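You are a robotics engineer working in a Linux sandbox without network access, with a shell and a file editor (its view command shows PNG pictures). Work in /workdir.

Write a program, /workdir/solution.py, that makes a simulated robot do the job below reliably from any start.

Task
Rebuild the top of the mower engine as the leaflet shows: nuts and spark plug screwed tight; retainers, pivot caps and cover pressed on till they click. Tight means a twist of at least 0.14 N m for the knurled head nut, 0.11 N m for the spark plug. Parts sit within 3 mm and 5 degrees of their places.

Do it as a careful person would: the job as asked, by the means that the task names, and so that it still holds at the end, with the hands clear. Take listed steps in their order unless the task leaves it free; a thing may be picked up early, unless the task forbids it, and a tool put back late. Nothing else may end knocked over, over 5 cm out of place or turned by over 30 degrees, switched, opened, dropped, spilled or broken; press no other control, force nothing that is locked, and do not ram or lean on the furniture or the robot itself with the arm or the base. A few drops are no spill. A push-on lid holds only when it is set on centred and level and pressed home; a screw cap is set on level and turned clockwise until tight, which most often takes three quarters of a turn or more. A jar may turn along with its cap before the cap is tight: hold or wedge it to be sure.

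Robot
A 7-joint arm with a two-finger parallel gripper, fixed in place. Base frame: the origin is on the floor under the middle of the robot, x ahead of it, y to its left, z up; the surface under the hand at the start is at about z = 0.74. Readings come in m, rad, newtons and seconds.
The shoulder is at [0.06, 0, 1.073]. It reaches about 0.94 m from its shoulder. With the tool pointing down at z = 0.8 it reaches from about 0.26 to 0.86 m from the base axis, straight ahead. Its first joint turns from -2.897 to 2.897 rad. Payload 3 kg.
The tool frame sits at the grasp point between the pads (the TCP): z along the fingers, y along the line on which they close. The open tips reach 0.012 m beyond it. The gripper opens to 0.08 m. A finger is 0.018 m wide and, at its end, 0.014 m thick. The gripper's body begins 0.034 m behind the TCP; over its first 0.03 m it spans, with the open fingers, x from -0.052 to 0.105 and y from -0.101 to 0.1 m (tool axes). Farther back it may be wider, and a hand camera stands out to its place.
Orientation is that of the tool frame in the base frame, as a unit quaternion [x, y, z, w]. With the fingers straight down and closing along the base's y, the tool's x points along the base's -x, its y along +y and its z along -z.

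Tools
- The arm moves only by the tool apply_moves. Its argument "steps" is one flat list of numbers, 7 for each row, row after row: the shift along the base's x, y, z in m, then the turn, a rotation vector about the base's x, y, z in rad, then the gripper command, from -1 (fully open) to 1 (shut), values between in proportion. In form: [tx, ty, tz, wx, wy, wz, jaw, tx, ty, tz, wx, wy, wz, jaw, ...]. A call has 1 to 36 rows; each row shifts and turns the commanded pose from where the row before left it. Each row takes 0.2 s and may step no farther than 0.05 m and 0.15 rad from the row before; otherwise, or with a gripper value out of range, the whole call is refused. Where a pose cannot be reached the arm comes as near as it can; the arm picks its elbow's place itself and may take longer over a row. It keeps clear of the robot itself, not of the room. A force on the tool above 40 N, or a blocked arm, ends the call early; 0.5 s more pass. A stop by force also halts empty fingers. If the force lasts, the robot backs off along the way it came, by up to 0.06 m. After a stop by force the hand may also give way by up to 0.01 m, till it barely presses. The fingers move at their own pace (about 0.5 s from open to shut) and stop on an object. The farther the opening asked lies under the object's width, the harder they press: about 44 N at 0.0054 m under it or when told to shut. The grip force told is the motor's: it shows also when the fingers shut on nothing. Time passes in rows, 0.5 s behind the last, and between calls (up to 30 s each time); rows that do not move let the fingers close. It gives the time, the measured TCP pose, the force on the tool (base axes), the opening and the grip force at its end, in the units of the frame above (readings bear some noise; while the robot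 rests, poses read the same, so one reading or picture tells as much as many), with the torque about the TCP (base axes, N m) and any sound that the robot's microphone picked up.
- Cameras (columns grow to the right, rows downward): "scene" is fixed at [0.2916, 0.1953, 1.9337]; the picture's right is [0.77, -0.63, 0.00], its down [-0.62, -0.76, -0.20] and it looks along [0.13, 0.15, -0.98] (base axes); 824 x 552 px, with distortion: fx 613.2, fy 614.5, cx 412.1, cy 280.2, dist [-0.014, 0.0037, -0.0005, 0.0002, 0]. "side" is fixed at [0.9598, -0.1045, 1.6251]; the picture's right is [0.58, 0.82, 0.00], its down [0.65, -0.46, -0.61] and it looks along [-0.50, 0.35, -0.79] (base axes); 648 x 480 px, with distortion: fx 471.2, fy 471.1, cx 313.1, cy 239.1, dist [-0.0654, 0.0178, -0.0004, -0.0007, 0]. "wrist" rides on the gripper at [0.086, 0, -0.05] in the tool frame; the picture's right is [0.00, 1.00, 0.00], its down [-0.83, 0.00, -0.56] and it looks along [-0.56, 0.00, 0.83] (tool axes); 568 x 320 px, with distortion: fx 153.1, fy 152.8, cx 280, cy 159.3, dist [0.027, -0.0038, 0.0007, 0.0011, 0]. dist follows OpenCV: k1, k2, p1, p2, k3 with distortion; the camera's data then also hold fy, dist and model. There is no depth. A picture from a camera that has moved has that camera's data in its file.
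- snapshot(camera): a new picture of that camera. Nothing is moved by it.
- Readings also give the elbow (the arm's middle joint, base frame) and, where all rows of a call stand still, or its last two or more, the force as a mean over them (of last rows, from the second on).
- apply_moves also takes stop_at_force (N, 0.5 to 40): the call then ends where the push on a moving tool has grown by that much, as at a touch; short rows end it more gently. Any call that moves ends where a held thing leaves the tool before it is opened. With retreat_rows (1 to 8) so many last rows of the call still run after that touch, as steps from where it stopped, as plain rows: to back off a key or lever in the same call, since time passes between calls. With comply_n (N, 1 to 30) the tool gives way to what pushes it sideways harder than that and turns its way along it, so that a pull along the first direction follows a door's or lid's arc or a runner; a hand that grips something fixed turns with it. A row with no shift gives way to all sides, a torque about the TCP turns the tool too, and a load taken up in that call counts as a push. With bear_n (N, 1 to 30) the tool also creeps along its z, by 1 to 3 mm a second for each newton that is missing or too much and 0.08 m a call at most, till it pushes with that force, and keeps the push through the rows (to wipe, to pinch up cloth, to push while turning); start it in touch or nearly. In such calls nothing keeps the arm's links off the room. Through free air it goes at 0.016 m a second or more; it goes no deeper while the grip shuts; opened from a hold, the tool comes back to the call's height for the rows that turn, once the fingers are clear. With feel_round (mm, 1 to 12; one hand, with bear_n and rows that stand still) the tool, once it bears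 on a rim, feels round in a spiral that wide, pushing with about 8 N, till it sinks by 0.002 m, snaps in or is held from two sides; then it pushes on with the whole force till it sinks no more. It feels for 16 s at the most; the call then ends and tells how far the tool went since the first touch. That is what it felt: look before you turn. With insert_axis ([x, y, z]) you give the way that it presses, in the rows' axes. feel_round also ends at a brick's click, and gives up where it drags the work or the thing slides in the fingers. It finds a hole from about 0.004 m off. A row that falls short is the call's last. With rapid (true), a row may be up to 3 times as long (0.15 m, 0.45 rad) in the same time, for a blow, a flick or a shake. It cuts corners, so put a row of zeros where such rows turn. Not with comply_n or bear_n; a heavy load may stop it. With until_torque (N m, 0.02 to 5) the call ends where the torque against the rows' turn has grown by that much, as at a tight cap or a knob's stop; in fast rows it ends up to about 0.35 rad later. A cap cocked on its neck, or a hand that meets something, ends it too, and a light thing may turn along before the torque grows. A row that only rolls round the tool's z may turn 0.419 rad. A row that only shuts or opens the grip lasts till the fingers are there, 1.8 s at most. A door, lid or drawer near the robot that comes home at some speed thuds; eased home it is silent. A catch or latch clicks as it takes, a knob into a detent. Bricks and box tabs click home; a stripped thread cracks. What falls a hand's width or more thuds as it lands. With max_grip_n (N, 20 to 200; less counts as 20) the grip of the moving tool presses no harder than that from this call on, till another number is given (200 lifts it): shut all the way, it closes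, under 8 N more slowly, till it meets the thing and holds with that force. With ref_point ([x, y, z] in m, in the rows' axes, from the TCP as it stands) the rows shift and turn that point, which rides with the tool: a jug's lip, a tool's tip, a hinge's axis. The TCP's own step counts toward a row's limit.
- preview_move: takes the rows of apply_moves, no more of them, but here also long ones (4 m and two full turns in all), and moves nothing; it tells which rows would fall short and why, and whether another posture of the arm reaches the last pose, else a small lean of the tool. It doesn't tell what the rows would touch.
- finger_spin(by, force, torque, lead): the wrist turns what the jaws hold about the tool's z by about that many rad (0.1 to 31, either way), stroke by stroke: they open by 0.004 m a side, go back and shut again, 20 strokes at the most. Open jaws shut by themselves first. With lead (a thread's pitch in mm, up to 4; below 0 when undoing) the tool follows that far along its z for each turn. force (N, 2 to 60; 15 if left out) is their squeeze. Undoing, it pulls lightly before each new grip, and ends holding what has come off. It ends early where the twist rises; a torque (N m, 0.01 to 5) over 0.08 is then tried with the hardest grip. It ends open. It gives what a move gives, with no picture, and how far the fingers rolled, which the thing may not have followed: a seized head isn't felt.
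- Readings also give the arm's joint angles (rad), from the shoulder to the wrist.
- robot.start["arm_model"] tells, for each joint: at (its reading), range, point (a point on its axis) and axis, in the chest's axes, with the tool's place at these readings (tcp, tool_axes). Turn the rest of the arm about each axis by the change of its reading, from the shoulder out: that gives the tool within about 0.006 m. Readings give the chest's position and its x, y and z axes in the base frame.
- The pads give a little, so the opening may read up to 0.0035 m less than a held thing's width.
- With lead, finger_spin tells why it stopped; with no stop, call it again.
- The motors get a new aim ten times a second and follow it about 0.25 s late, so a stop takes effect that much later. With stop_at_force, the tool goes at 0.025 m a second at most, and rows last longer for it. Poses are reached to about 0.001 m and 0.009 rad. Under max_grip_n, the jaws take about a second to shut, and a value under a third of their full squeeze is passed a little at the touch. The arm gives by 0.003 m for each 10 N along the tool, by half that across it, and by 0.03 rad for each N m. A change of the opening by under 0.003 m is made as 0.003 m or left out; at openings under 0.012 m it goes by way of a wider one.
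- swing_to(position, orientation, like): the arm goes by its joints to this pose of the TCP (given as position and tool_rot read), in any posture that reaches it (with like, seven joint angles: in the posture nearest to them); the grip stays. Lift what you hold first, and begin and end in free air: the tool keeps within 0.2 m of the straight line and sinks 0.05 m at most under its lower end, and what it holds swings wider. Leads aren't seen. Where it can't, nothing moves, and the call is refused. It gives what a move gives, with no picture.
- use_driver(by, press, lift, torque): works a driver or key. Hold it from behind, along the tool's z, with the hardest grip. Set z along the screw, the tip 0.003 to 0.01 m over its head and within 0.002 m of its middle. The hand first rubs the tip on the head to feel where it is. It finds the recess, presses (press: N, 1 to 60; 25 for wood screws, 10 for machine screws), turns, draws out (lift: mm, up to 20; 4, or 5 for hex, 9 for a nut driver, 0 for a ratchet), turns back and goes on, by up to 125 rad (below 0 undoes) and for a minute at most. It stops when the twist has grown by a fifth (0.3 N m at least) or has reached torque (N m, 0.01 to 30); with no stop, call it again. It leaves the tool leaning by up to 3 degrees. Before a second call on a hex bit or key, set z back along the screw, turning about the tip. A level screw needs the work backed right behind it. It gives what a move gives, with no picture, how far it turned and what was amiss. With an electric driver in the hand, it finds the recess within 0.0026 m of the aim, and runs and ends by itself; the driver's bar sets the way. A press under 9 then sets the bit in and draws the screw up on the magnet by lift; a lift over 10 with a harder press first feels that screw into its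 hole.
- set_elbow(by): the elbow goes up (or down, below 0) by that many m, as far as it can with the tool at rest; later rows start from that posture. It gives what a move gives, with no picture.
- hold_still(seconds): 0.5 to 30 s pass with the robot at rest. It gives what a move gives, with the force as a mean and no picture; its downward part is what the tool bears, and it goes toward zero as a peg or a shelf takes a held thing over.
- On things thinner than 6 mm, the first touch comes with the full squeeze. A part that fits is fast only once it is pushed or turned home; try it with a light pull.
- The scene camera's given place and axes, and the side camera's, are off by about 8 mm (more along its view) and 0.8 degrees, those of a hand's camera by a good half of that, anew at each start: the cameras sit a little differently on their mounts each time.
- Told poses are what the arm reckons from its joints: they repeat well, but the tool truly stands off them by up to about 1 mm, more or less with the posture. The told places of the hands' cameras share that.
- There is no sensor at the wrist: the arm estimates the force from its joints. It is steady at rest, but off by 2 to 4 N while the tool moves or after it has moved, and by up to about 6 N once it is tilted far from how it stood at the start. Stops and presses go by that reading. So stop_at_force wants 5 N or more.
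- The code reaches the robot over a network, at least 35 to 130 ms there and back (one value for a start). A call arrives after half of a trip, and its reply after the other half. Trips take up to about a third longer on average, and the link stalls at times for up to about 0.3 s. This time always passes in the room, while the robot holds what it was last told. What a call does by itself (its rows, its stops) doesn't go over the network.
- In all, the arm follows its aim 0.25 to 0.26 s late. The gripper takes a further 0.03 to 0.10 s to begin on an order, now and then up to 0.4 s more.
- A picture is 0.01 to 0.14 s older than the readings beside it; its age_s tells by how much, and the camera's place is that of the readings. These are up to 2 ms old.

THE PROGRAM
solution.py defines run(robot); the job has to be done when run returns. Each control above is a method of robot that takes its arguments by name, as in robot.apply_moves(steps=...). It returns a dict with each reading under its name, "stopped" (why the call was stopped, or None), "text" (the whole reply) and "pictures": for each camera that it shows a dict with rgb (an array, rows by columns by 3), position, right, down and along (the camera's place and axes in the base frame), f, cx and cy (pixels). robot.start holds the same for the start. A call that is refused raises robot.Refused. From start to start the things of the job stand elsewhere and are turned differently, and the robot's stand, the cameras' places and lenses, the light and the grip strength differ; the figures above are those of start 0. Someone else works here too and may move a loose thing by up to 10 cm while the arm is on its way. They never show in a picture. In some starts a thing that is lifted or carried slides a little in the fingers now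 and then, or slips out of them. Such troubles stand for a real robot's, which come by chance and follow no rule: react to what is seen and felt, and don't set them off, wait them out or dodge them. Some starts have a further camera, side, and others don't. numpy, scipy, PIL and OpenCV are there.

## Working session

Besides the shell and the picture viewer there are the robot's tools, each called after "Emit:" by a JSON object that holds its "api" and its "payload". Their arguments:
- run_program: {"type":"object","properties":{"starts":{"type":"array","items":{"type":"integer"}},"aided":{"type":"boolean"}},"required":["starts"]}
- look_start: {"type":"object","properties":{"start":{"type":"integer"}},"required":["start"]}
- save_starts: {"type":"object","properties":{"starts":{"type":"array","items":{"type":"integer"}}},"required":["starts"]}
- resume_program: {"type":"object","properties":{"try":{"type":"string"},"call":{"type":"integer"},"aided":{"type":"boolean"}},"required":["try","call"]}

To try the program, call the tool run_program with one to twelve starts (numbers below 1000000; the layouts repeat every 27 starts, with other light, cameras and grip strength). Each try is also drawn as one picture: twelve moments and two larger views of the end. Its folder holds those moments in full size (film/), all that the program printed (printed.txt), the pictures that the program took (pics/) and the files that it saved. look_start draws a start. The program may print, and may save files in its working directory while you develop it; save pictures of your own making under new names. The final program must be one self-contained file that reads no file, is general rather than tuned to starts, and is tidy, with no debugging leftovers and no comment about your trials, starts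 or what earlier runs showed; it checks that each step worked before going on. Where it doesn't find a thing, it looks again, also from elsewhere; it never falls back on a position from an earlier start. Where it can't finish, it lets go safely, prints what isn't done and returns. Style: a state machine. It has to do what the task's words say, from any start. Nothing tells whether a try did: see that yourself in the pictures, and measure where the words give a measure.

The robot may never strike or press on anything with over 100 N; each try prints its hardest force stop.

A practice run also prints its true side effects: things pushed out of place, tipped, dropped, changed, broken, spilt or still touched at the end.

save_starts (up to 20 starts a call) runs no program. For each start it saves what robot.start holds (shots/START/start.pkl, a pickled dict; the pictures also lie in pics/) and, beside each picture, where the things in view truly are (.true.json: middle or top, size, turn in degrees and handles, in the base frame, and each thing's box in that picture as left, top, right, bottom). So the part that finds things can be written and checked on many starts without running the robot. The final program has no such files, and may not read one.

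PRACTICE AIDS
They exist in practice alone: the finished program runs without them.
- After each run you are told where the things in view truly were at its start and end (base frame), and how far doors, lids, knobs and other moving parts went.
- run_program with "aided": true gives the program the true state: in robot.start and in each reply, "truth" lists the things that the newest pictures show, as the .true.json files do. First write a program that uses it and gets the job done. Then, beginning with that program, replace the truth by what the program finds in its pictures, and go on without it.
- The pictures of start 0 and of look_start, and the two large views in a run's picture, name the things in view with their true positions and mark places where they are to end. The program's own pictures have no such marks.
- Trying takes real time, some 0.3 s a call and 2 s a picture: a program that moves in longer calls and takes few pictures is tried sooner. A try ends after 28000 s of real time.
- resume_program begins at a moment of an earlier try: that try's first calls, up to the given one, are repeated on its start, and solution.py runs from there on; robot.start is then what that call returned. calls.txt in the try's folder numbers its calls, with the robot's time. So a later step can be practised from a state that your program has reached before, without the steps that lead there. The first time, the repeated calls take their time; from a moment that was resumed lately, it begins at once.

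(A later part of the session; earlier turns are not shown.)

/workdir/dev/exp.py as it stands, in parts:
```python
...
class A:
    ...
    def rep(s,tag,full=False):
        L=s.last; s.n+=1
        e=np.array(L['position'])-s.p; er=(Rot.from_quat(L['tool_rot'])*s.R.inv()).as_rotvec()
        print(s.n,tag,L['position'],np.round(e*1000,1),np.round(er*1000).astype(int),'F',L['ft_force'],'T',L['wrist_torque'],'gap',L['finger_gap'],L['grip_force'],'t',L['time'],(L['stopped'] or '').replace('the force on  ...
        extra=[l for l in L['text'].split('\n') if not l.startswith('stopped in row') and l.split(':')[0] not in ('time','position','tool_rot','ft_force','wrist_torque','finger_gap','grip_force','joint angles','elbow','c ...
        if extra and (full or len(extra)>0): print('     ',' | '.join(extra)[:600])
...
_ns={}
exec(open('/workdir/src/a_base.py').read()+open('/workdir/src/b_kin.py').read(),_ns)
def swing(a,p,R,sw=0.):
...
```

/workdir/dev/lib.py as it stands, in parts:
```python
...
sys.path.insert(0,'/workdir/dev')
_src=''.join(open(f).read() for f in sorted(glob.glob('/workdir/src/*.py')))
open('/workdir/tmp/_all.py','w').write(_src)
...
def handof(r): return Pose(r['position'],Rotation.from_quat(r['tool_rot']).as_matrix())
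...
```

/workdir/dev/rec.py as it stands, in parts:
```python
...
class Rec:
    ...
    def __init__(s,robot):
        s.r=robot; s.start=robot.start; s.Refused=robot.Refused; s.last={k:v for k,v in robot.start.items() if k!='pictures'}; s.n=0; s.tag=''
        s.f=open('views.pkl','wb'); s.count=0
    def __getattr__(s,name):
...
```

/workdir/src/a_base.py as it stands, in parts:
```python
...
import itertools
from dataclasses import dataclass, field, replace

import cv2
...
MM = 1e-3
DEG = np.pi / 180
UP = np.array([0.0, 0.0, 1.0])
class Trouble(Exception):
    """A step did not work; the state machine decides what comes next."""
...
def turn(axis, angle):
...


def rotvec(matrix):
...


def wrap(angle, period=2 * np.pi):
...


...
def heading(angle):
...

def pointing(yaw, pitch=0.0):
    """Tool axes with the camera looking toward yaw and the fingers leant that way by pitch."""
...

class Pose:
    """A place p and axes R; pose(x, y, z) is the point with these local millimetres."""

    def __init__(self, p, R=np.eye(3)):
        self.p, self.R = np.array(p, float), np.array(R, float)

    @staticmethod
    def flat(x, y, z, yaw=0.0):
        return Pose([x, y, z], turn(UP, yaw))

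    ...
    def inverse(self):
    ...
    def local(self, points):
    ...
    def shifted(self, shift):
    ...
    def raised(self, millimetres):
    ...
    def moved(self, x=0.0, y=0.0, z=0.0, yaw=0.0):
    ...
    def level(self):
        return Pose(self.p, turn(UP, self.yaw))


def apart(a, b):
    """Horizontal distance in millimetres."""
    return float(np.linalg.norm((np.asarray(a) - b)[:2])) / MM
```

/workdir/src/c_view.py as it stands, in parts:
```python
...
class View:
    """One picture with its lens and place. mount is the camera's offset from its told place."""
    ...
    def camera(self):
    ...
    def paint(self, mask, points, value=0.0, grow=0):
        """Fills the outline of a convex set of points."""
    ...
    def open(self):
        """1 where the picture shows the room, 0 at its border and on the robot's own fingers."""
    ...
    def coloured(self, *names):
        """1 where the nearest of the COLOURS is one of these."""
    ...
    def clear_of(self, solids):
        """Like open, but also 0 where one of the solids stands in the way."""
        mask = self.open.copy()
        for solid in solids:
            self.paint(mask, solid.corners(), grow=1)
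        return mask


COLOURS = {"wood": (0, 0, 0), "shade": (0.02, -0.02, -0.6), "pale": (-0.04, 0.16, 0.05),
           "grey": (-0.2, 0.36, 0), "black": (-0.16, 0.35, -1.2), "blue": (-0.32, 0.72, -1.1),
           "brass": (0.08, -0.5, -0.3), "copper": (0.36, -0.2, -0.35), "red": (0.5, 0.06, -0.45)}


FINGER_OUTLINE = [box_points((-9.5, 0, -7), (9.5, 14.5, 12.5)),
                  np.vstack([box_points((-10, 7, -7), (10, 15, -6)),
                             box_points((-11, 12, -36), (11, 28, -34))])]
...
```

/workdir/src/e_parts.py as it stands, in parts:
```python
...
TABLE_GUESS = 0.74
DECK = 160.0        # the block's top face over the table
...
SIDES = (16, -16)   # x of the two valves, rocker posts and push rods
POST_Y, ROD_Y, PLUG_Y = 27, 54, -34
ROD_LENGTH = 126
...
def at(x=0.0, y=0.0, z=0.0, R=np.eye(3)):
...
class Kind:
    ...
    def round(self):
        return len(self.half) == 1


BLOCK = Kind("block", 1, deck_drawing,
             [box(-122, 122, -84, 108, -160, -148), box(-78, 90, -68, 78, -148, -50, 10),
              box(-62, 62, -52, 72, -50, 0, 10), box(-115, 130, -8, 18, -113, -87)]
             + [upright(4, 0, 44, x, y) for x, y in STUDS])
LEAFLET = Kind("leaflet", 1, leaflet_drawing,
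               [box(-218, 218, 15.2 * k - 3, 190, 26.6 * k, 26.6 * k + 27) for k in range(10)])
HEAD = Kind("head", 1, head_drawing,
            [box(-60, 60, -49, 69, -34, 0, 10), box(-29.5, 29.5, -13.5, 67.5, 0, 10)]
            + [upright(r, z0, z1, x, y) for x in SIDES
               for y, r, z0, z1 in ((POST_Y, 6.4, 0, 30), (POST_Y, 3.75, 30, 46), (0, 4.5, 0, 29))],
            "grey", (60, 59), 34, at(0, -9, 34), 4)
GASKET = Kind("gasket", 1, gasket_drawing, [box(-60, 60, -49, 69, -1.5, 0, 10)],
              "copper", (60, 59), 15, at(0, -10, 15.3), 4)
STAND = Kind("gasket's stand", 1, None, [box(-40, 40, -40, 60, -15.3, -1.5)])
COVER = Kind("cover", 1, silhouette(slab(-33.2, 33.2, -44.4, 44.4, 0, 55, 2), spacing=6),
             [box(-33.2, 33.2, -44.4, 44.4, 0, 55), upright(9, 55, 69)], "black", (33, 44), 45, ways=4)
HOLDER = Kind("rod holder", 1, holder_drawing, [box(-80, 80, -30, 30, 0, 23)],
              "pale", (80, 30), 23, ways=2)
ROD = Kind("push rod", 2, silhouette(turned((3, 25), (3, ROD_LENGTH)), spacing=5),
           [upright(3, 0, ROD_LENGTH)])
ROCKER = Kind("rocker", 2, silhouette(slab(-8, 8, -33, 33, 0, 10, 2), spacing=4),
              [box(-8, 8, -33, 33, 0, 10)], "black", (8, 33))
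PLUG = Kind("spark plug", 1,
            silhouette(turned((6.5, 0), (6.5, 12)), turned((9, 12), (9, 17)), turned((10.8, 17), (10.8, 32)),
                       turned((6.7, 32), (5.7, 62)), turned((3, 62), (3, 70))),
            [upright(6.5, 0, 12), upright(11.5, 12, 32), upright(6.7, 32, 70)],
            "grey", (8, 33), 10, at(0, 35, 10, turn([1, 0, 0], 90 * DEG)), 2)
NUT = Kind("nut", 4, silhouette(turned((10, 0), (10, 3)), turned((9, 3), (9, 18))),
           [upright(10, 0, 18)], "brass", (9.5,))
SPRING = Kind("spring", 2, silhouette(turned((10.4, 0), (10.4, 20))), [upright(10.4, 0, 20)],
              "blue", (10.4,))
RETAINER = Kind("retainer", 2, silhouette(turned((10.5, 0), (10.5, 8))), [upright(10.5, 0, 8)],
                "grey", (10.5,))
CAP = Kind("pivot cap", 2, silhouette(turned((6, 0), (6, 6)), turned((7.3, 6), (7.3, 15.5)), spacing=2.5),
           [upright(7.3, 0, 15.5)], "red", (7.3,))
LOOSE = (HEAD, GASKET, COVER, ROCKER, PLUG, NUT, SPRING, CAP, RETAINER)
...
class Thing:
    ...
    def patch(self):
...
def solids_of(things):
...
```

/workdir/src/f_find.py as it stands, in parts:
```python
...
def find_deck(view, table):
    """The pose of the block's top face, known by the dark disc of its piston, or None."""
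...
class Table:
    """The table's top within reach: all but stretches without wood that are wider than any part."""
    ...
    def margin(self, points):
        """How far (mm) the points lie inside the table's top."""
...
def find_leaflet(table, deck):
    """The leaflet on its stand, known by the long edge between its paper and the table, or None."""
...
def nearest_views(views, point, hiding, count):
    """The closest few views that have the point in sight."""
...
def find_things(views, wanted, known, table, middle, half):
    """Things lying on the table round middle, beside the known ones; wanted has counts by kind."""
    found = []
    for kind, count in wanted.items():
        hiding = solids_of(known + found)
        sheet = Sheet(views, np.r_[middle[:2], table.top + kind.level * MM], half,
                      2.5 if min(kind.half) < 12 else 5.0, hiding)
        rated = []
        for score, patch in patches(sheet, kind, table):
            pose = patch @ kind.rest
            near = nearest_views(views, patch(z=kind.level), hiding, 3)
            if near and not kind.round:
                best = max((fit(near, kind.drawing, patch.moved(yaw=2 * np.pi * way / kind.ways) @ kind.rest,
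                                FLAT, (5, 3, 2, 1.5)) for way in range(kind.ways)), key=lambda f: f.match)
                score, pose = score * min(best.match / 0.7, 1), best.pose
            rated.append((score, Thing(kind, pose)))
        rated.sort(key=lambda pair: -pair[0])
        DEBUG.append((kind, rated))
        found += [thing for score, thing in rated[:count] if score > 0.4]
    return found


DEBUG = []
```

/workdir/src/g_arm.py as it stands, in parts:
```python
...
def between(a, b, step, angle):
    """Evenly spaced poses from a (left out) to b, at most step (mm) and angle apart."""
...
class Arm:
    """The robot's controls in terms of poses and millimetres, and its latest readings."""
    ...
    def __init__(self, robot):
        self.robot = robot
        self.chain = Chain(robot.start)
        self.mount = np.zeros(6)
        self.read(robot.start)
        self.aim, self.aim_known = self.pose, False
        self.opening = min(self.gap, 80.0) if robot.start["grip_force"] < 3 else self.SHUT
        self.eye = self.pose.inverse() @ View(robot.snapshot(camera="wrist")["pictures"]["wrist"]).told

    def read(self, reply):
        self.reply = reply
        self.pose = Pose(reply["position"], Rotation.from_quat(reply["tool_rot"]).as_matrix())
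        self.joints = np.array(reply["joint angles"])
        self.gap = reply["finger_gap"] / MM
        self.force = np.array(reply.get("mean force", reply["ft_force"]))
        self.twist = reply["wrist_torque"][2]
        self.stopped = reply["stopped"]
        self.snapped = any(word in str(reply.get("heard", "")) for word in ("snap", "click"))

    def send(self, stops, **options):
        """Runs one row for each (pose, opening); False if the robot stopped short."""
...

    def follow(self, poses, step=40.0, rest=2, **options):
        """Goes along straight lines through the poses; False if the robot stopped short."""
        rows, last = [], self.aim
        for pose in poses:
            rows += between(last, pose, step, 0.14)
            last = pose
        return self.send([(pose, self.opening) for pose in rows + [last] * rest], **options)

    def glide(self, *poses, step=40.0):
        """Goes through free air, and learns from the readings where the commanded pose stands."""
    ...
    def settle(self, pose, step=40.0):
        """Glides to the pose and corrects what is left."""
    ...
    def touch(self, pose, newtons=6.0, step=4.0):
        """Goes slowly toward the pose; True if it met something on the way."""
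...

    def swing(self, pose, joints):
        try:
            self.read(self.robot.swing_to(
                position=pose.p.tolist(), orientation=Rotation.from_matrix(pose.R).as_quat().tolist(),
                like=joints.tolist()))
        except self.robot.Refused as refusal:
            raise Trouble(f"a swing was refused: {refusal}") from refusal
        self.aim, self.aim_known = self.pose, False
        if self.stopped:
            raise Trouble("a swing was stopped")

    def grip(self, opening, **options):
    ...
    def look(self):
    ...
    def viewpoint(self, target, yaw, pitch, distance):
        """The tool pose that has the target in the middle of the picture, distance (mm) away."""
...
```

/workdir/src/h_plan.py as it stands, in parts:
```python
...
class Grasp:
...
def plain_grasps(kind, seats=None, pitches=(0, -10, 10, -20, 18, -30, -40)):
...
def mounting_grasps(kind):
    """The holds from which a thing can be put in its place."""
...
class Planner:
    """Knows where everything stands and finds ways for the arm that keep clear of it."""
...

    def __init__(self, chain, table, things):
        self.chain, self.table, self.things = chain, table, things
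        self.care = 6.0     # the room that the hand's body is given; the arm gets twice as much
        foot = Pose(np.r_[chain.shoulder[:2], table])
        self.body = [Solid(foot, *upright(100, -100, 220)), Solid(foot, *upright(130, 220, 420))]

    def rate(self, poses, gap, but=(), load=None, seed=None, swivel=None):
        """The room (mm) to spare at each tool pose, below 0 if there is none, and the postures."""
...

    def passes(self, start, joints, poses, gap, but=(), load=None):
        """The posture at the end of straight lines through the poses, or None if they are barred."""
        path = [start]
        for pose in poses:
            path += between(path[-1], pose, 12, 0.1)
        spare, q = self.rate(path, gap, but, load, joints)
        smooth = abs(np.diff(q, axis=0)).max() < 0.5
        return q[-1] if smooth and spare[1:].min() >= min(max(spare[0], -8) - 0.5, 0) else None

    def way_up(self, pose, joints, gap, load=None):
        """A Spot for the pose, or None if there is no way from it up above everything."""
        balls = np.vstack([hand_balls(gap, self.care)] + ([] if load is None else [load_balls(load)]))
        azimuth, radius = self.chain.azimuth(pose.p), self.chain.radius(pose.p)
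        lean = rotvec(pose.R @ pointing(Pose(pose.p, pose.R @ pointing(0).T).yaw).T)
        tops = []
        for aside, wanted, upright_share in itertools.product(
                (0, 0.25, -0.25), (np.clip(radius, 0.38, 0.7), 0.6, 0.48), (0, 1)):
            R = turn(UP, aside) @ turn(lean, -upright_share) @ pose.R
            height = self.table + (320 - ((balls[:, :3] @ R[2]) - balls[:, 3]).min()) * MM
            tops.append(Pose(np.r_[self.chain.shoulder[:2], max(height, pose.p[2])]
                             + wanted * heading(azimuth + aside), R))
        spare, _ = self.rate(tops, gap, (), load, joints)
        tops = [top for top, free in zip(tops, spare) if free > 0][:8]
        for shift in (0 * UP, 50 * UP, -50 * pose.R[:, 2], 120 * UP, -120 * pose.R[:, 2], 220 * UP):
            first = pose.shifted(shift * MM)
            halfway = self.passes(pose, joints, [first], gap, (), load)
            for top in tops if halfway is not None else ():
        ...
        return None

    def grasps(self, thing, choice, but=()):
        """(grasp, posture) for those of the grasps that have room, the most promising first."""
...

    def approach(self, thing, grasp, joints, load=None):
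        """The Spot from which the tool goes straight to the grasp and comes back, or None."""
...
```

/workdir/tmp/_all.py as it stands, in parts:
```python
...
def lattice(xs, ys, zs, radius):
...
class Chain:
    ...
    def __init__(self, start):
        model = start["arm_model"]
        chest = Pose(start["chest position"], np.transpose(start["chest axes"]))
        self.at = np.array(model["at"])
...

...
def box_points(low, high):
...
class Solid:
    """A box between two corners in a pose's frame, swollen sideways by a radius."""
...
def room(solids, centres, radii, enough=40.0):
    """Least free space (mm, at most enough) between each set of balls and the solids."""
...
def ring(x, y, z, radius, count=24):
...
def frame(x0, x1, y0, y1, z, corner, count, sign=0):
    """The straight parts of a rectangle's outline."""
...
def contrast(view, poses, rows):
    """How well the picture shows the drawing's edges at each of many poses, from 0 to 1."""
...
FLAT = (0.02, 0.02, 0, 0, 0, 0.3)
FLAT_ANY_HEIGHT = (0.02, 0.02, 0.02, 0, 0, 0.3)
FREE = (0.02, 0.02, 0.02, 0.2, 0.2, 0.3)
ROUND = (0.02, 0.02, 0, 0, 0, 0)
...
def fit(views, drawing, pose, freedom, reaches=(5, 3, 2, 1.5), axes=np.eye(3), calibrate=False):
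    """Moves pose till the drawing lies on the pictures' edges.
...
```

View /workdir/tmp/a.png

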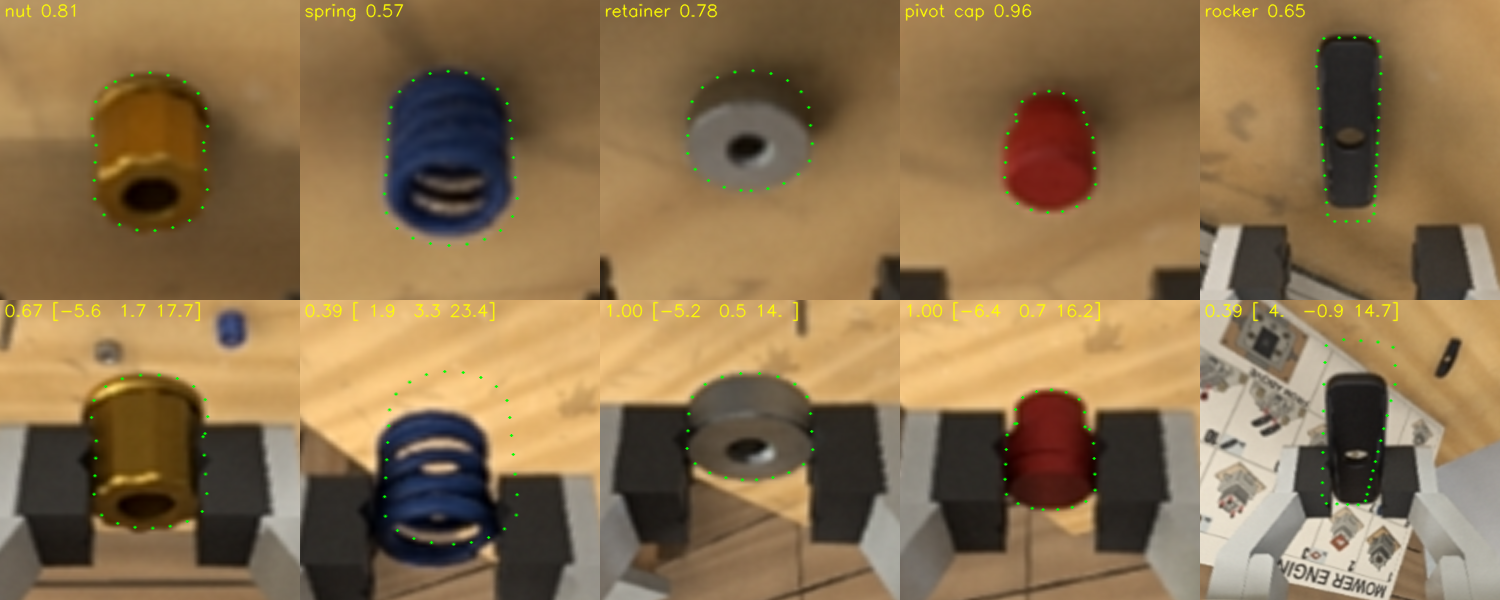

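```bash
cd /workdir; python - <<'E'
import re
def sub(f,a,b):
    s=open(f).read(); assert a in s,(f,a); open(f,'w').write(s.replace(a,b,1))
sub('src/a_base.py','from dataclasses import dataclass, field, replace\n','from copy import copy\nfrom dataclasses import dataclass, field, replace\nfrom enum import Enum, auto\n')
sub('src/a_base.py','''class Pose:
''','''def bearing(R):
    """The yaw toward which the camera of a tool with these axes looks."""
    return Pose(UP, R @ pointing(0).T).yaw


class Pose:
''')
sub('src/a_base.py','''def apart(a, b):''','''    def spun(self, angle, about=None):
        """Turned about the upright line through a point, or through its own place."""
        about = self.p if about is None else about
        return Pose(about + turn(UP, angle) @ (self.p - about), turn(UP, angle) @ self.R)


def apart(a, b):''')
s=open('src/a_base.py').read().replace('turn(UP, self.yaw))\n\n\n    def spun','turn(UP, self.yaw))\n\n    def spun'); open('src/a_base.py','w').write(s)
sub('src/c_view.py','''        return mask


COLOURS''','''        return mask

    def without(self, solids):
        """The same picture, with what these solids cover left out."""
        view = copy(self)
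        view.cache = dict(self.cache, open=self.clear_of(solids))
        return view


COLOURS''')
sub('src/f_find.py','        DEBUG.append((kind, rated))\n','')
sub('src/f_find.py','''

DEBUG = []''','''

def colour_share(view, thing):
    """How much of what shows inside the thing's outline has the thing's colour."""
    mask = np.zeros_like(view.open)
    view.paint(mask, thing.pose.points(thing.kind.core), 1.0)
    mask *= view.open
    return np.sum(mask * view.coloured(thing.kind.colour)) / (mask.sum() + 1)


def pinpoint(view, thing, reach=8):
    """The best fit of the thing's drawing within reach (mm) of where it is thought to be."""
    kind, fits = thing.kind, []
    shifts = lattice(*[np.arange(-reach, reach + 1, 1.0 if kind.round else 2.0)] * 2, (0,), 0)[:, :3]
    for way in range(kind.ways if kind in (HEAD, GASKET, PLUG) else 1):
        pose = thing.patch.moved(yaw=2 * np.pi * way / kind.ways) @ kind.rest
        poses = [pose.shifted(shift * MM) for shift in shifts]
        rows = kind.drawing(pose.local(view.camera.p))
        fits.append(fit([view], kind.drawing, poses[np.argmax(contrast(view, poses, rows))],
                        ROUND if kind.round else FLAT, (3, 2, 1.5) if kind.round else (6, 4, 3, 2, 1.5)))
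    return max(fits, key=lambda found: found.match)


''')
sub('src/e_parts.py','''        return len(self.half) == 1
''','''        return len(self.half) == 1

    @property
    def core(self):
        """Points round its largest solid, a little inside it."""
        low, high, radius = max(self.boxes, key=lambda b: np.prod(np.subtract(b[1], b[0]) + [2 * b[2], 2 * b[2], 0]))
        return np.vstack([ring(*corner, max(radius - 1.5, 0), 8) for corner in box_points(low, high)])
''')
sub('src/g_arm.py','''    def follow(self, poses, step=40.0, rest=2, **options):
        """Goes along straight lines through the poses; False if the robot stopped short."""
        rows, last = [], self.aim
        for pose in poses:
            rows += between(last, pose, step, 0.14)
            last = pose
        return self.send([(pose, self.opening) for pose in rows + [last] * rest], **options)
''','''    def follow(self, poses, step=40.0, **options):
        """Goes along straight lines through the poses; False if the robot stopped short."""
        rows = [self.aim]
        for pose in poses:
            rows += between(rows[-1], pose, step, 0.14) + [pose]
        return self.send([(pose, self.opening) for pose in rows[1:] + rows[-1:]], **options)
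''')
sub('src/g_arm.py','''    def swing(self, pose, joints):''','''    def press(self, newtons, rows=10, **options):
        """Bears on the work along the fingers; True if it was heard to click home."""
        self.send([(self.aim, self.opening)] * rows, bear_n=newtons, **options)
        return self.snapped

    def rolls(self, start, angle, opening):
        """Rows that turn an upright tool about its own axis and let it come to rest."""
        count = int(abs(angle) / 0.4) + 1
        return [(start.spun(angle * min(k, count) / count), opening) for k in range(1, count + 2)]

    def swing(self, pose, joints):''')
sub('src/h_plan.py','''    def __init__(self, chain, table, things):
        self.chain, self.table, self.things = chain, table, things
        self.care = 6.0     # the room that the hand's body is given; the arm gets twice as much
''','''    def __init__(self, chain, table, things, care=6.0):
        self.chain, self.table, self.things = chain, table, things
        self.care = care    # the room that the hand's body is given; the arm gets twice as much
''')
sub('src/h_plan.py','''    def passes(self, start, joints, poses, gap, but=(), load=None):''','''    def passes(self, start, joints, poses, gap, but=(), load=None, margin=0.0):''')
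sub('src/h_plan.py','''        return q[-1] if smooth and spare[1:].min() >= min(max(spare[0], -8) - 0.5, 0) else None''','''        least = min(max(spare[0], -8) - 0.5, max(spare[-1] - 0.5, 0), margin)
        return q[-1] if smooth and spare[1:].min() >= least else None''')
sub('src/h_plan.py','''        lean = rotvec(pose.R @ pointing(Pose(pose.p, pose.R @ pointing(0).T).yaw).T)''','''        lean = rotvec(pose.R @ pointing(bearing(pose.R)).T)''')
sub('src/h_plan.py','''    def grasps(self, thing, choice, but=()):''','''    def first(self, poses, gap, load=None, suits=None):
        """The Spot of the first of the tool poses that has room and whose posture suits, or None."""
        for swivel in self.SWIVELS:
            spare, q = self.rate(poses, gap, (), load, swivel=swivel)
            for k in np.flatnonzero(spare >= 0)[:24]:
                spot = (suits is None or suits(poses[k], q[k])) and self.way_up(poses[k], q[k], gap, load)
                if spot:
                    return spot
        return None

    def grasps(self, thing, choice, but=()):''')
E
cat > src/i_bench.py <<'E'
# ------------------------------------------------------------------------------------------------
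# The bench: what stands where, and how the arm gets about, looks, picks up and puts down
# ------------------------------------------------------------------------------------------------

# Places on the table, in the engine's frame, from above which it is looked over.
SURVEYS = ([(0, 170), (190, 130), (380, 20), (220, -100), (-150, -120), (-380, 0), (-200, 110)],
           [(-110, 180), (110, 190), (320, 170), (450, -90), (160, 0), (30, -170), (-170, -10),
            (-330, -120), (-400, 140)])
ROD_SLOTS = (0, 55)


class Bench:
    def __init__(self, robot):
        self.arm = Arm(robot)
        self.chain = self.arm.chain
        self.level, self.deck, self.table = TABLE_GUESS, None, None
        self.fixed, self.loose, self.mounted = [], [], []
        self.kept_free = []             # solids within which nothing is put down
        self.load = self.grasp = None   # the thing in the hand, in the tool's frame, and its grasp
        self.care = 6.0

    @property
    def things(self):
        return self.fixed + self.loose + self.mounted

    @property
    def planner(self):
        return Planner(self.chain, self.level, self.things, self.care)

    def all_of(self, kind):
        return [thing for thing in self.things if thing.kind is kind]

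    # Getting about

    def rise(self):
        """Goes up to where the arm can swing freely."""
        arm = self.arm
        spot = self.planner.way_up(arm.pose, arm.joints, arm.gap, self.load)
        if spot is None:
            arm.touch(arm.pose.shifted(-40 * MM * arm.pose.R[:, 2]), 10, 5)
            spot = self.planner.way_up(arm.pose, arm.joints, arm.gap, self.load)
        if spot is None:
            raise Trouble("there is no free way up")
        arm.glide(*spot.way)

    def travel(self, spot, opening=None):
        arm, way = self.arm, [spot.pose]
        opening = arm.opening if opening is None else opening
        end = None
        if apart(arm.pose.p, spot.pose.p) < 150:
            end = self.planner.passes(arm.pose, arm.joints, way, max(arm.gap, opening), (), self.load, 10)
        if end is None or abs(end - spot.joints).max() > 0.25:
            self.rise()
            arm.swing(spot.way[-1], spot.top_joints)
            way = spot.way[-2::-1] + way
        arm.opening = opening
        arm.glide(*way)

    def view_from(self, poses):
        """A picture from the first of the tool poses that can be reached, or None."""
        spot = self.planner.first(poses, self.arm.gap, self.load)
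        if spot is None:
            return None
        self.travel(spot)
        return self.arm.look()

    def view_of(self, target, distance, pitch=-34, yaws=(0, 180)):
        """A picture of a point from above, or from nearer to the robot if that is out of reach."""
        azimuth = self.chain.azimuth(target)
        return self.view_from([self.arm.viewpoint(target - back * MM * heading(azimuth), azimuth + yaw * DEG,
                                                  pitch * DEG, distance)
                               for back in range(0, 300, 30) for yaw in yaws])

    # Looking

    def locate_block(self):
        """Finds the block, and by its known shape how the camera sits on the hand."""
        ahead, deck = self.chain.azimuth(self.arm.pose.p), None
        for aside in (0, -50, 50, -100, 100):
            target = np.r_[self.chain.shoulder[:2], self.level] + 0.52 * heading(ahead + aside * DEG)
            view = self.view_of(target, 520, -30)
            deck = view and find_deck(view, self.level)
            if deck:
                break
        if not deck:
            raise Trouble("the engine block is not in sight")
        self.fixed = [Thing(BLOCK, deck)]
        azimuth = self.chain.azimuth(deck.p)
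        views = [self.view_from([self.arm.viewpoint(deck(0, 10), azimuth + yaw * DEG, (pitch + more) * DEG, distance)
                                 for more in (0, 10, 20)])
                 for yaw, pitch, distance in ((0, -30, 230), (-90, 0, 190), (0, 0, 165), (90, 0, 190), (180, -10, 190))]
        views = [view for view in views if view]
        for _ in range(4):
            found = fit(views, deck_drawing, deck, FLAT_ANY_HEIGHT, (11, 8, 6, 4, 3, 2, 1.5), calibrate=True)
            deck = found.pose
            for view in views:
                view.mount = found.mount
            if found.match > 0.8:
                break
        if len(views) < 3 or found.match < 0.7:
            raise Trouble("the engine block could not be measured")
        self.arm.mount, self.deck, self.level = found.mount, deck, deck(z=-DECK)[2]
        self.fixed = [Thing(BLOCK, deck)]

    def survey(self):
        """Finds all that is still to be mounted; looks from other places if something is missing."""
        wanted = {kind: kind.count - sum(thing.kind is kind for thing in self.mounted) for kind in LOOSE}
        wanted = {kind: count for kind, count in wanted.items() if count}
        views = []
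        for places in SURVEYS:
            views += [self.view_of(self.deck(x, y, -DECK), 410) for x, y in places]
            views = [view for view in views if view]
            if not self.all_of(LEAFLET):
                self.table = Table(views, self.deck, self.chain.shoulder)
                self.fixed += filter(None, [find_leaflet(self.table, self.deck)])
            self.fixed = [thing for thing in self.fixed if thing.kind is not HOLDER]
            stands = self.all_of(STAND) if GASKET in wanted else []
            known = [thing for thing in self.fixed + self.mounted if thing not in stands]
            found = find_things(views, {HOLDER: 1, **wanted}, known, self.table, self.deck.p, 720)
            self.fixed += [thing for thing in found if thing.kind is HOLDER]
            self.loose = [thing for thing in found if thing.kind is not HOLDER]
            taken = sum(thing.kind is ROD for thing in self.mounted)
            for holder in self.all_of(HOLDER):
                rods = [Thing(ROD, holder.pose.moved(x, 0, 5)) for x in ROD_SLOTS]
                rods.sort(key=lambda rod: -fit(nearest_views(views, rod.pose(z=80), [], 3), ROD.drawing,
                                               rod.pose, ROUND, (3, 2, 1.5)).match)
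                self.loose += rods[:ROD.count - taken]
            if not self.all_of(STAND):
                self.fixed += [Thing(STAND, gasket.pose) for gasket in self.all_of(GASKET)]
            if all(len(self.all_of(kind)) == kind.count for kind in (LEAFLET, ROD, *LOOSE)):
                return

    def view_near(self, thing):
        """A picture from where the hand is, without the other things."""
        others = [other for other in self.loose if other is not thing and other.kind is not ROD]
        return self.arm.look().without(solids_of(others))

    def sight(self, thing):
        """Measures a loose thing from where the hand is; False if it is not where it was."""
        view = self.view_near(thing)
        if thing.kind is ROD:
            found = fit([view], ROD.drawing, thing.pose, (0.002, 0.002, 0, 0.04, 0.04, 0), (8, 6, 4, 3, 2, 1.5))
            found.pose = Pose(found.pose(z=ROD_LENGTH) - ROD_LENGTH * MM * UP, thing.pose.R)
            share = 1.0
        else:
            found = pinpoint(view, thing)
            share = colour_share(view, Thing(thing.kind, found.pose))
        note("sight", thing.kind.name, match=found.match, seen=found.seen, share=share, moved=apart(found.pose.p, thing.pose.p))
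        if found.match < 0.45 or share < 0.35:
            return False
        thing.pose = found.pose
        return True

    def search(self, thing):
        """Looks from higher up for a thing that has been moved."""
        view = self.view_of(thing.patch.p, 330)
        known = [other for other in self.things if other is not thing]
        found = view and find_things([view], {thing.kind: 1}, known, self.table, thing.patch.p, 220)
        if not found:
            raise Trouble(f"the {thing.kind.name} is not where it was")
        thing.pose = found[0].pose

    # Picking up and putting down

    def plan_pick(self, thing, choice, usable=None, planner=None):
        """(grasp, spot above it) for the best of the grasps that can be made and used, or None."""
        planner = planner or self.planner
        for grasp, joints in planner.grasps(thing, choice):
            if usable is None or usable(grasp):
                spot = planner.approach(thing, grasp, joints, Thing(thing.kind, grasp.held.inverse()))
                if spot:
                    return grasp, spot
        return None

    def pick(self, thing, choice, usable=None):
        """Picks the thing up with one of the grasps; False if none of them can be made."""
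        arm, name = self.arm, thing.kind.name
        for _ in range(5):
            plan = self.plan_pick(thing, choice, usable)
            if plan is None:
                return False
            grasp, spot = plan
            planned = thing.pose @ grasp.tool
            self.travel(spot, grasp.opening)
            if not self.sight(thing):
                self.search(thing)
                continue
            tool = thing.pose @ grasp.tool
            spare, _ = self.planner.rate([tool], grasp.opening, (thing,), seed=arm.joints)
            if apart(tool.p, planned.p) < 7 and abs(wrap(bearing(tool.R) - bearing(planned.R))) < 0.2 and spare[0] > -1:
                break
        else:
            raise Trouble(f"the {name} keeps moving")
        back = spot.pose.p - planned.p
        arm.settle(tool.shifted(0.6 * back))
        if arm.touch(tool, 8, 5):
            raise Trouble(f"the fingers met something on their way to the {name}")
        arm.settle(tool)
        miss = tool.local(arm.pose.p) * [1, 0, 1]
        arm.grip(arm.SHUT)
        note("grip", name, gap=arm.gap, force=arm.reply["grip_force"], miss=miss, cost=grasp.cost)
        if not -3.5 < arm.gap - grasp.width < 3:
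            raise Trouble(f"the fingers did not close on the {name} as they should")
        self.loose.remove(thing)
        self.hold(thing.kind, grasp, grasp.held.inverse().shifted(-miss * MM))
        arm.glide(tool.shifted(back), step=15)
        if thing.kind is ROD:
            arm.glide(arm.aim.raised(10))
        return True

    def hold(self, kind, grasp, pose):
        self.load, self.grasp = Thing(kind, pose), grasp

    def let_go(self, opening):
        """Opens the fingers; returns the thing that they held, as it now stands."""
        thing = Thing(self.load.kind, self.arm.pose @ self.load.pose)
        self.load = self.grasp = None
        self.arm.grip(opening)
        return thing

    def free_places(self, kind):
        """Poses on the table with room all round for the kind, the best first."""
        points = self.table.sheet.points[::5, ::5].reshape(-1, 3)
        size, radius = max(kind.half), self.chain.radius(points)
        points = points[(self.table.margin(points) > 45 + size) & (radius > 0.36) & (radius < 0.76)]
        solids = solids_of(self.things) + self.kept_free
        low, high = (room(solids, (points + height * MM * UP)[:, None], np.zeros(1), enough)
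                     for height, enough in ((5, size + 55.0), (90, 130.0)))
        merit = (low + high / 2 - 200 * np.maximum(abs(self.chain.radius(points) - 0.56) - 0.1, 0)
                 - 10 * np.linalg.norm(points - self.arm.pose.p, axis=1))
        best = [k for k in np.argsort(-merit) if low[k] > size + 20][:60:3]
        for point in points[best]:
            yield [Pose.flat(*point, self.chain.azimuth(point) + yaw * DEG) @ kind.rest for yaw in range(0, 360, 30)]

    def put_down(self, handy):
        """Sets the load down on the table at a place from which it is handy to take again."""
        arm, kind, held = self.arm, self.load.kind, self.load.pose.inverse()
        grasp = replace(self.grasp, tool=held, held=held)
        for poses in self.free_places(kind):
            planner = self.planner
            spare, joints = planner.rate([pose @ held for pose in poses], grasp.opening, swivel=0.0)
            for k in np.argsort(abs(joints[:, 4:]).sum(1)):
                thing = Thing(kind, poses[k])
                spot = spare[k] >= 0 and handy(thing) and planner.approach(thing, grasp, joints[k], self.load)
                if spot:
                    self.travel(spot)
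                    tool = thing.pose @ held
                    arm.settle(tool.raised(16))
                    arm.touch(tool.raised(-1), 5, 3)
                    self.let_go(grasp.opening)
                    self.loose.append(thing)
                    arm.glide(arm.aim.shifted(spot.pose.p - tool.p), step=15)
                    return thing
        raise Trouble(f"there is no room to put the {kind.name} down")


E
cat > src/j_skills.py <<'E'
# ------------------------------------------------------------------------------------------------
# Mounting the parts
# ------------------------------------------------------------------------------------------------

@dataclass(eq=False)
class Step:
    kind: Kind
    place: tuple        # of the part's origin, in the frame of the head or else of the deck
    turns: tuple        # yaws that it may have there; for round parts, the tool's bearings
    lift: float         # how far above its place it is lined up
    opening: float      # of the fingers when they let go
    sweep: float = 0.0  # degrees by which the tool turns it clockwise at one go

    @property
    def on_head(self):
        return self.kind not in (GASKET, HEAD, NUT)


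HEAD_TOP = 35.5
STEPS = [Step(GASKET, (0, 0, 1.5), (0,), 54, 10), Step(HEAD, (0, 0, HEAD_TOP), (0,), 52, 76),
         Step(NUT, (-48, 33, HEAD_TOP), (224, 44), 34, 24, 110),
         Step(NUT, (48, -33, HEAD_TOP), (245, 215, 275, 185), 34, 24, 220),
         Step(NUT, (48, 33, HEAD_TOP), (246, 66), 34, 24, 110),
         Step(NUT, (-48, -33, HEAD_TOP), (245, 215, 275, 185), 34, 24, 220),
         Step(PLUG, (0, PLUG_Y, -12), (140, 155, 125, 70, 85, 55, 110, 170, 40, 95), 36, 30, 35),
         *[Step(SPRING, (x, 0, 0), (90 - 45 * np.sign(x), 270 - 45 * np.sign(x)), 56, 24) for x in SIDES],
         *[Step(RETAINER, (x, 0, 20), (90 - 45 * np.sign(x), 270 - 45 * np.sign(x)), 36, 24) for x in SIDES],
         *[Step(ROD, (x, ROD_Y, 30.5 - ROD_LENGTH), (90, 270), 150, 12) for x in SIDES],
         *[Step(ROCKER, (x, POST_Y, 30.5), (0, 180), 30, 19) for x in SIDES],
         *[Step(CAP, (x, POST_Y, 34.2), (180, 0), 26, 20) for x in SIDES],
         Step(COVER, (0, 26.8, 0), (0, 180), 64, 80)]
SCOOP = 52 * DEG        # how steeply the fingers point down when they scoop the gasket up
DRAG = 35               # how far the gasket is dragged on its stand first


def scooping(frame, tip, gap, slope=SCOOP):
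    """The tool, pointing along the frame's x, that has its lower pad's tip at (x, z)."""
    R = frame.R @ turn([0, 1, 0], slope - 90 * DEG) @ pointing(90 * DEG)
    return Pose(frame(tip[0], 10, tip[1]) + (R[:, 1] * np.sign(R[2, 1]) * gap / 2 - 12 * R[:, 2]) * MM, R)


def scoop_tip(angle):
    """Where the lower pad's tip is when the gasket leans by this angle against the stand's rail."""
    return (np.array([30, 7]) + 119 * np.array([-np.cos(angle), np.sin(angle)])
            + 12 * np.array([np.cos(SCOOP), -np.sin(SCOOP)]))


class Fitter(Bench):
    """Knows how each kind of part is taken, mounted and checked."""

    def base(self, step):
        if not step.on_head:
            return self.deck
        heads = [thing.pose for thing in self.mounted if thing.kind is HEAD]
        return heads[0] if heads else self.deck.raised(HEAD_TOP)

    def tool_at(self, step, load, yaw):
        """The tool pose that has the load in its place."""
        place, held = self.base(step).moved(*step.place, yaw), load.pose.inverse()
        if step.kind.round or step.kind in (ROD, PLUG):
            place = place.moved(yaw=-bearing(held.R))
        return place @ held

    def plan_mount(self, step, load, gap):
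        """(yaw, spot above the place) from which the load can be mounted, or None."""
        planner = self.planner
        near = () if step.kind is PLUG else self.mounted + self.all_of(BLOCK)
        axis = self.base(step)(*step.place)
        tops = {self.tool_at(step, load, yaw * DEG).raised(step.lift): yaw * DEG for yaw in step.turns}

        def suits(top, joints):
            down = top.raised(-step.lift + 4 * (step.kind is PLUG))
            path = [down.spun(-share * step.sweep * DEG, axis) for share in np.linspace(0, 1, 5)]
            return planner.passes(top, joints, path, step.opening, near) is not None

        spot = planner.first(list(tops), gap, load, suits)
        return spot and (tops[spot.pose], spot)

    def usable(self, step):
        """A test of whether a grasp lets the hand mount the part."""
        return lambda grasp: self.plan_mount(step, Thing(step.kind, grasp.held.inverse()), grasp.width)

    def measure_head(self, view):
        head, = [thing for thing in self.mounted if thing.kind is HEAD]
        hiding = [thing for thing in self.mounted if thing.kind not in (HEAD, GASKET)]
        if self.load:
            hiding.append(Thing(self.load.kind, view.hand @ self.load.pose))
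        found = fit([view.without(solids_of(hiding))], head_drawing, head.pose,
                    (0.002, 0.002, 0.0005, 0, 0, 0.03), (4, 3, 2, 1.5))
        note("head", match=found.match, seen=found.seen, at=self.deck.local(found.pose.p), yaw=(found.pose.yaw - self.deck.yaw) / DEG)
        if found.match > 0.5 and found.seen > 0.3:
            head.pose = Pose(np.r_[found.pose.p[:2], head.pose.p[2]], found.pose.R)
        return found

    def measure_load(self, view):
        """Sees how the load sits between the fingers."""
        load = self.load
        pose = view.hand @ load.pose
        found = fit([view], load.kind.drawing, pose, (0.002, 0.0005, 0, 0, 0, 0), (4, 3, 2, 1.5), view.hand.R)
        note("load", load.kind.name, match=found.match, seen=found.seen, shift=view.hand.local(found.pose.p) - view.hand.local(pose.p))

    def line_up(self, step):
        """Brings the load above its place and measures both; returns the tool's pose at the place."""
        plan = self.plan_mount(step, self.load, self.arm.gap)
        if plan is None:
            raise Trouble(f"the {step.kind.name} cannot be brought to its place")
        yaw, spot = plan
        self.travel(spot)
        view = self.arm.look()
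        if step.kind is not GASKET:
            self.measure_load(view)
        if step.on_head and step.kind is not COVER:
            self.measure_head(view)
        return self.tool_at(step, self.load, yaw)

    def above(self, goal):
        """How far (mm) the tool is above a pose."""
        return (self.arm.pose.p[2] - goal.p[2]) / MM

    def lower(self, goal, start, newtons=6.0):
        """Lowers the load from start (mm above the goal) till it rests; returns how high that is."""
        self.arm.settle(goal.raised(start), 15)
        self.arm.touch(goal.raised(-4), newtons, 4)
        note("lower", above=self.above(goal), off=apart(self.arm.pose.p, goal.p), force=self.arm.force)
        return self.above(goal)

    def feel_in(self, goal, newtons, **options):
        """Feels round for the hole or the pin that the load has missed."""
        clicked = self.arm.press(newtons, feel_round=3, **options)
        note("feel", above=self.above(goal), off=goal.local(self.arm.pose.p), clicked=clicked)
        return clicked

    def is_fast(self):
        """Tries the load with a light pull."""
        arm = self.arm
        start = arm.aim
        before = arm.pose.p[2]
        arm.follow([start.raised(3)], 1)
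        risen = (arm.pose.p[2] - before) / MM
        note("pull", risen=risen, force=arm.force)
        arm.follow([start], 1)
        return risen < 1.5

    def leave(self, step, pose=None):
        """Lets go of the mounted load and draws back."""
        thing = self.let_go(step.opening)
        thing.pose = pose or Pose(self.base(step)(*step.place), thing.pose.level().R)
        self.mounted.append(thing)
        self.arm.glide(self.arm.pose.shifted(-self.arm.pose.R[:, 2] * 50 * MM), step=12)
        return thing

    # The gasket

    def scoop_path(self, stand):
        floor = stand.raised(-15.3)
        tips = [(-110, 60), (-106, 13)] + [scoop_tip(angle * DEG) for angle in (6.7, *range(8, 54, 2))]
        return [scooping(floor, tip, 80) for tip in tips]

    def take_gasket(self, gasket):
        """Drags the gasket till its far edge drops behind a rail, tips it up and pinches it."""
        arm, (stand,) = self.arm, self.all_of(STAND)
        if not self.view_from([Pose(gasket.pose(-8, 10, 90), pointing(gasket.pose.yaw + yaw * DEG)) for yaw in (90, 270)]):
            raise Trouble("the gasket is out of reach")
        if not self.sight(gasket):
            raise Trouble("the gasket is not where it was")
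        stand.pose = gasket.pose
        finger = Pose(gasket.pose(16, 10, 12), arm.aim.R)
        arm.opening = arm.SHUT
        arm.settle(finger.raised(7))
        if not arm.touch(finger.raised(-4), 5, 2):
            raise Trouble("the fingers did not find the gasket")
        note("gasket touch", above=self.above(finger))
        arm.follow([arm.aim.shifted(-gasket.pose.R[:, 0] * 43 * MM)], 3, bear_n=6)
        arm.glide(arm.aim.raised(70))
        view = arm.look()
        found = fit([view], gasket_drawing, gasket.pose.moved(-DRAG, 0, -3), FREE, (8, 6, 4, 3, 2, 1.5))
        note("dragged", match=found.match, at=stand.pose.local(found.pose.p), turn=rotvec(stand.pose.R.T @ found.pose.R) / DEG)
        gasket.pose = found.pose
        path = self.scoop_path(stand.pose)
        planner = self.planner
        spot = planner.first(path[:1], 80, suits=lambda pose, joints: planner.passes(pose, joints, path[1:], 80, (gasket, stand)) is not None)
        if spot is None:
            raise Trouble("there is no room to scoop the gasket up")
        self.travel(spot, 80)
        arm.settle(path[1], 10)
        if arm.touch(path[2], 7, 2) or not arm.send([(pose, 80.0) for pose in path[3:] + path[-1:]]):
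            raise Trouble("the finger did not get under the gasket")
        floor = stand.pose.raised(-15.3)
        leaning = floor @ at(30, 0, 7, turn([0, 1, 0], SCOOP)) @ at(-60, 0, 1.5)
        view = arm.look()
        found = fit([view], gasket_drawing, leaning, FREE, (8, 6, 4, 3, 2, 1.5))
        note("leaning", match=found.match, seen=found.seen, at=leaning.local(found.pose.p), turn=rotvec(leaning.R.T @ found.pose.R) / DEG)
        arm.send([(scooping(floor, scoop_tip(SCOOP), gap), gap) for gap in range(72, 0, -8)])
        arm.grip(arm.SHUT)
        note("pinch", gap=arm.gap)
        if arm.gap < 0.3:
            raise Trouble("the fingers did not close on the gasket")
        nominal, seen = arm.pose.inverse() @ leaning, arm.pose.inverse() @ found.pose
        slew = rotvec(seen.R @ nominal.R.T)[1]
        self.loose.remove(gasket)
        self.kept_free = []
        pose = Pose([seen.p[0], 0.75 * MM * nominal.R[1, 2], seen.p[2]], turn([0, 1, 0], slew) @ scooping(Pose(UP), (0, 0), 0, 0).R.T)
        self.hold(GASKET, Grasp(pose.inverse(), pose.inverse(), 1.5, 10), pose)
        arm.glide(arm.aim.raised(40), step=10)

    def mount_gasket(self, step):
        arm = self.arm
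        goal = self.line_up(step)
        for x, y in [(0, 0)] + [(radius * np.cos(a), radius * np.sin(a)) for radius, count in ((1.2, 6), (2.4, 10))
                                for a in np.arange(count) * 2 * np.pi / count]:
            there = goal.shifted(self.deck.R @ [x, y, 0] * MM)
            arm.settle(there.raised(48), 15)
            if not arm.touch(there.raised(18), 5, 2):
                break
            note("gasket stop", x=x, y=y, above=self.above(goal))
        else:
            raise Trouble("the gasket does not go over the studs")
        thing = self.let_go(step.opening)
        thing.pose = self.deck.moved(*step.place)
        self.mounted.append(thing)
        arm.glide(arm.aim.shifted(-arm.aim.R[:, 2] * 40 * MM), step=5)

    # Parts that are only set in place

    def mount_head(self, step):
        goal = self.line_up(step)
        if self.lower(goal, 48, 9) > 3:
            self.feel_in(goal, 10)
            self.arm.touch(self.arm.aim.raised(-self.above(goal) - 4), 9)
        if self.above(goal) > 3:
            raise Trouble("the head does not go down over the studs")
        self.leave(step)

    def mount_spring(self, step):
        goal = self.line_up(step)
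        if self.lower(goal, 34) > 12:
            raise Trouble("the spring does not go over the valve")
        self.leave(step)

    def mount_rod(self, step):
        goal = self.line_up(step)
        if self.lower(goal, ROD_LENGTH - 30.5 + 8) > 90:
            self.feel_in(goal, 6)
            self.arm.touch(self.arm.aim.raised(-self.above(goal) - 4), 6)
        if self.above(goal) > 55:
            raise Trouble("the push rod does not go into its hole")
        self.leave(step)

    def mount_rocker(self, step):
        goal = self.line_up(step)
        if self.lower(goal, 20) > 2.5:
            self.feel_in(goal, 6)
        if self.above(goal) > 2.5:
            raise Trouble("the rocker does not go over its post")
        self.leave(step)

    # Parts that click home

    def mount_push_fit(self, step):
        arm, name = self.arm, step.kind.name
        goal = self.line_up(step)
        height = self.lower(goal, {RETAINER: 14, CAP: 17, COVER: 58}[step.kind], 7)
        clicked = arm.snapped
        if height > 3.5:
            clicked |= self.feel_in(goal, 24)
        if self.above(goal) > 3.5:
            raise Trouble(f"the {name} does not go on")
        clicked = clicked or arm.press(24) or arm.press(30)
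        note("pressed", above=self.above(goal), clicked=clicked, force=arm.force)
        arm.follow([arm.aim.raised(arm.force[2] / 2.5)], 3)
        arm.aim = arm.pose
        if not clicked and not self.is_fast():
            raise Trouble(f"the {name} does not click home")
        self.leave(step)

    # Parts that are screwed

    def start_thread(self, step, goal):
        """Turns the load clockwise under a light push till its thread has caught."""
        arm, axis = self.arm, self.base(step)(*step.place)
        for _ in range(3):
            start = arm.aim
            arm.follow([start.raised(-1).spun(-share * step.sweep * DEG, axis) for share in np.linspace(0, 1, 4)])
            arm.follow([arm.aim.raised(1)])
            if self.is_fast():
                return
            arm.follow([start.raised(2).spun(-share * step.sweep * DEG, axis) for share in np.linspace(1, 0, 4)])
            arm.touch(start.raised(-4), 5, 2)
        raise Trouble(f"the {step.kind.name}'s thread does not catch")

    def stroke(self, start, sweep, opening):
        """Takes a new hold and turns clockwise; returns the twist that the part bore at the end."""
        arm = self.arm
        end = start.spun(-sweep)
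        arm.send(arm.rolls(end, sweep, opening) + [(start, arm.SHUT)] + arm.rolls(start, -sweep, arm.SHUT))
        gripping, gap = arm.twist, arm.gap
        if arm.stopped or gap < 8:
            raise Trouble("the fingers lost their hold while screwing")
        arm.grip(opening)
        return gripping - arm.twist

    def mount_nut(self, step):
        arm, sweep = self.arm, step.sweep * DEG
        goal = self.line_up(step)
        if abs(self.lower(goal, 13, 5) - 8.5) > 3:
            raise Trouble("the nut does not meet its stud")
        self.start_thread(step, goal)
        nut = self.let_go(step.opening)
        nut.pose = self.deck.moved(*step.place)
        self.mounted.append(nut)
        start = Pose(np.r_[arm.pose.p[:2], nut.pose(z=24)[2]], pointing(bearing(goal.R)))
        arm.settle(start.spun(-sweep))
        twists = []
        while len(twists) < 2 or min(twists[-2:]) < 0.19:
            if len(twists) * sweep > 9 * 2 * np.pi:
                raise Trouble("the nut does not come tight")
            twists.append(self.stroke(start, sweep, step.opening))
        note("nut", twists=np.array(twists[-5:]), turns=len(twists) * step.sweep / 360)
        arm.glide(arm.aim.raised(50), step=12)

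    def mount_plug(self, step):
        arm = self.arm
        goal = self.line_up(step)
        if self.lower(goal, 20, 5) > 8:
            self.feel_in(goal, 8, insert_axis=[0.0, 0.0, -1.0])
        if self.above(goal) > 8:
            raise Trouble("the spark plug does not go into its hole")
        self.start_thread(step, goal)
        plug = self.leave(step)
        self.tighten_plug(plug)

    def tighten_plug(self, plug):
        """Runs the plug down by its insulator and tightens it by its hexagon."""
        arm, planner, sweep = self.arm, self.planner, 200 * DEG
        tops = [Pose(plug.pose(z=110), pointing(self.chain.azimuth(plug.pose.p) + yaw * DEG)) for yaw in (145, 125, 165)]
        spot = planner.first(tops, 30)
        if spot is None:
            raise Trouble("the spark plug cannot be reached from above")
        self.travel(spot, 22)
        self.measure_head(arm.look())
        plug.pose = self.base(STEPS[-1]).moved(0, PLUG_Y, -12)
        start = Pose(plug.pose(z=51), spot.pose.R)
        arm.settle(start.raised(40))
        if arm.touch(start, 8):
            raise Trouble("the fingers met something on their way to the spark plug")
        arm.send([(start, arm.SHUT)] + arm.rolls(start, -sweep, arm.SHUT))
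        arm.grip(20)
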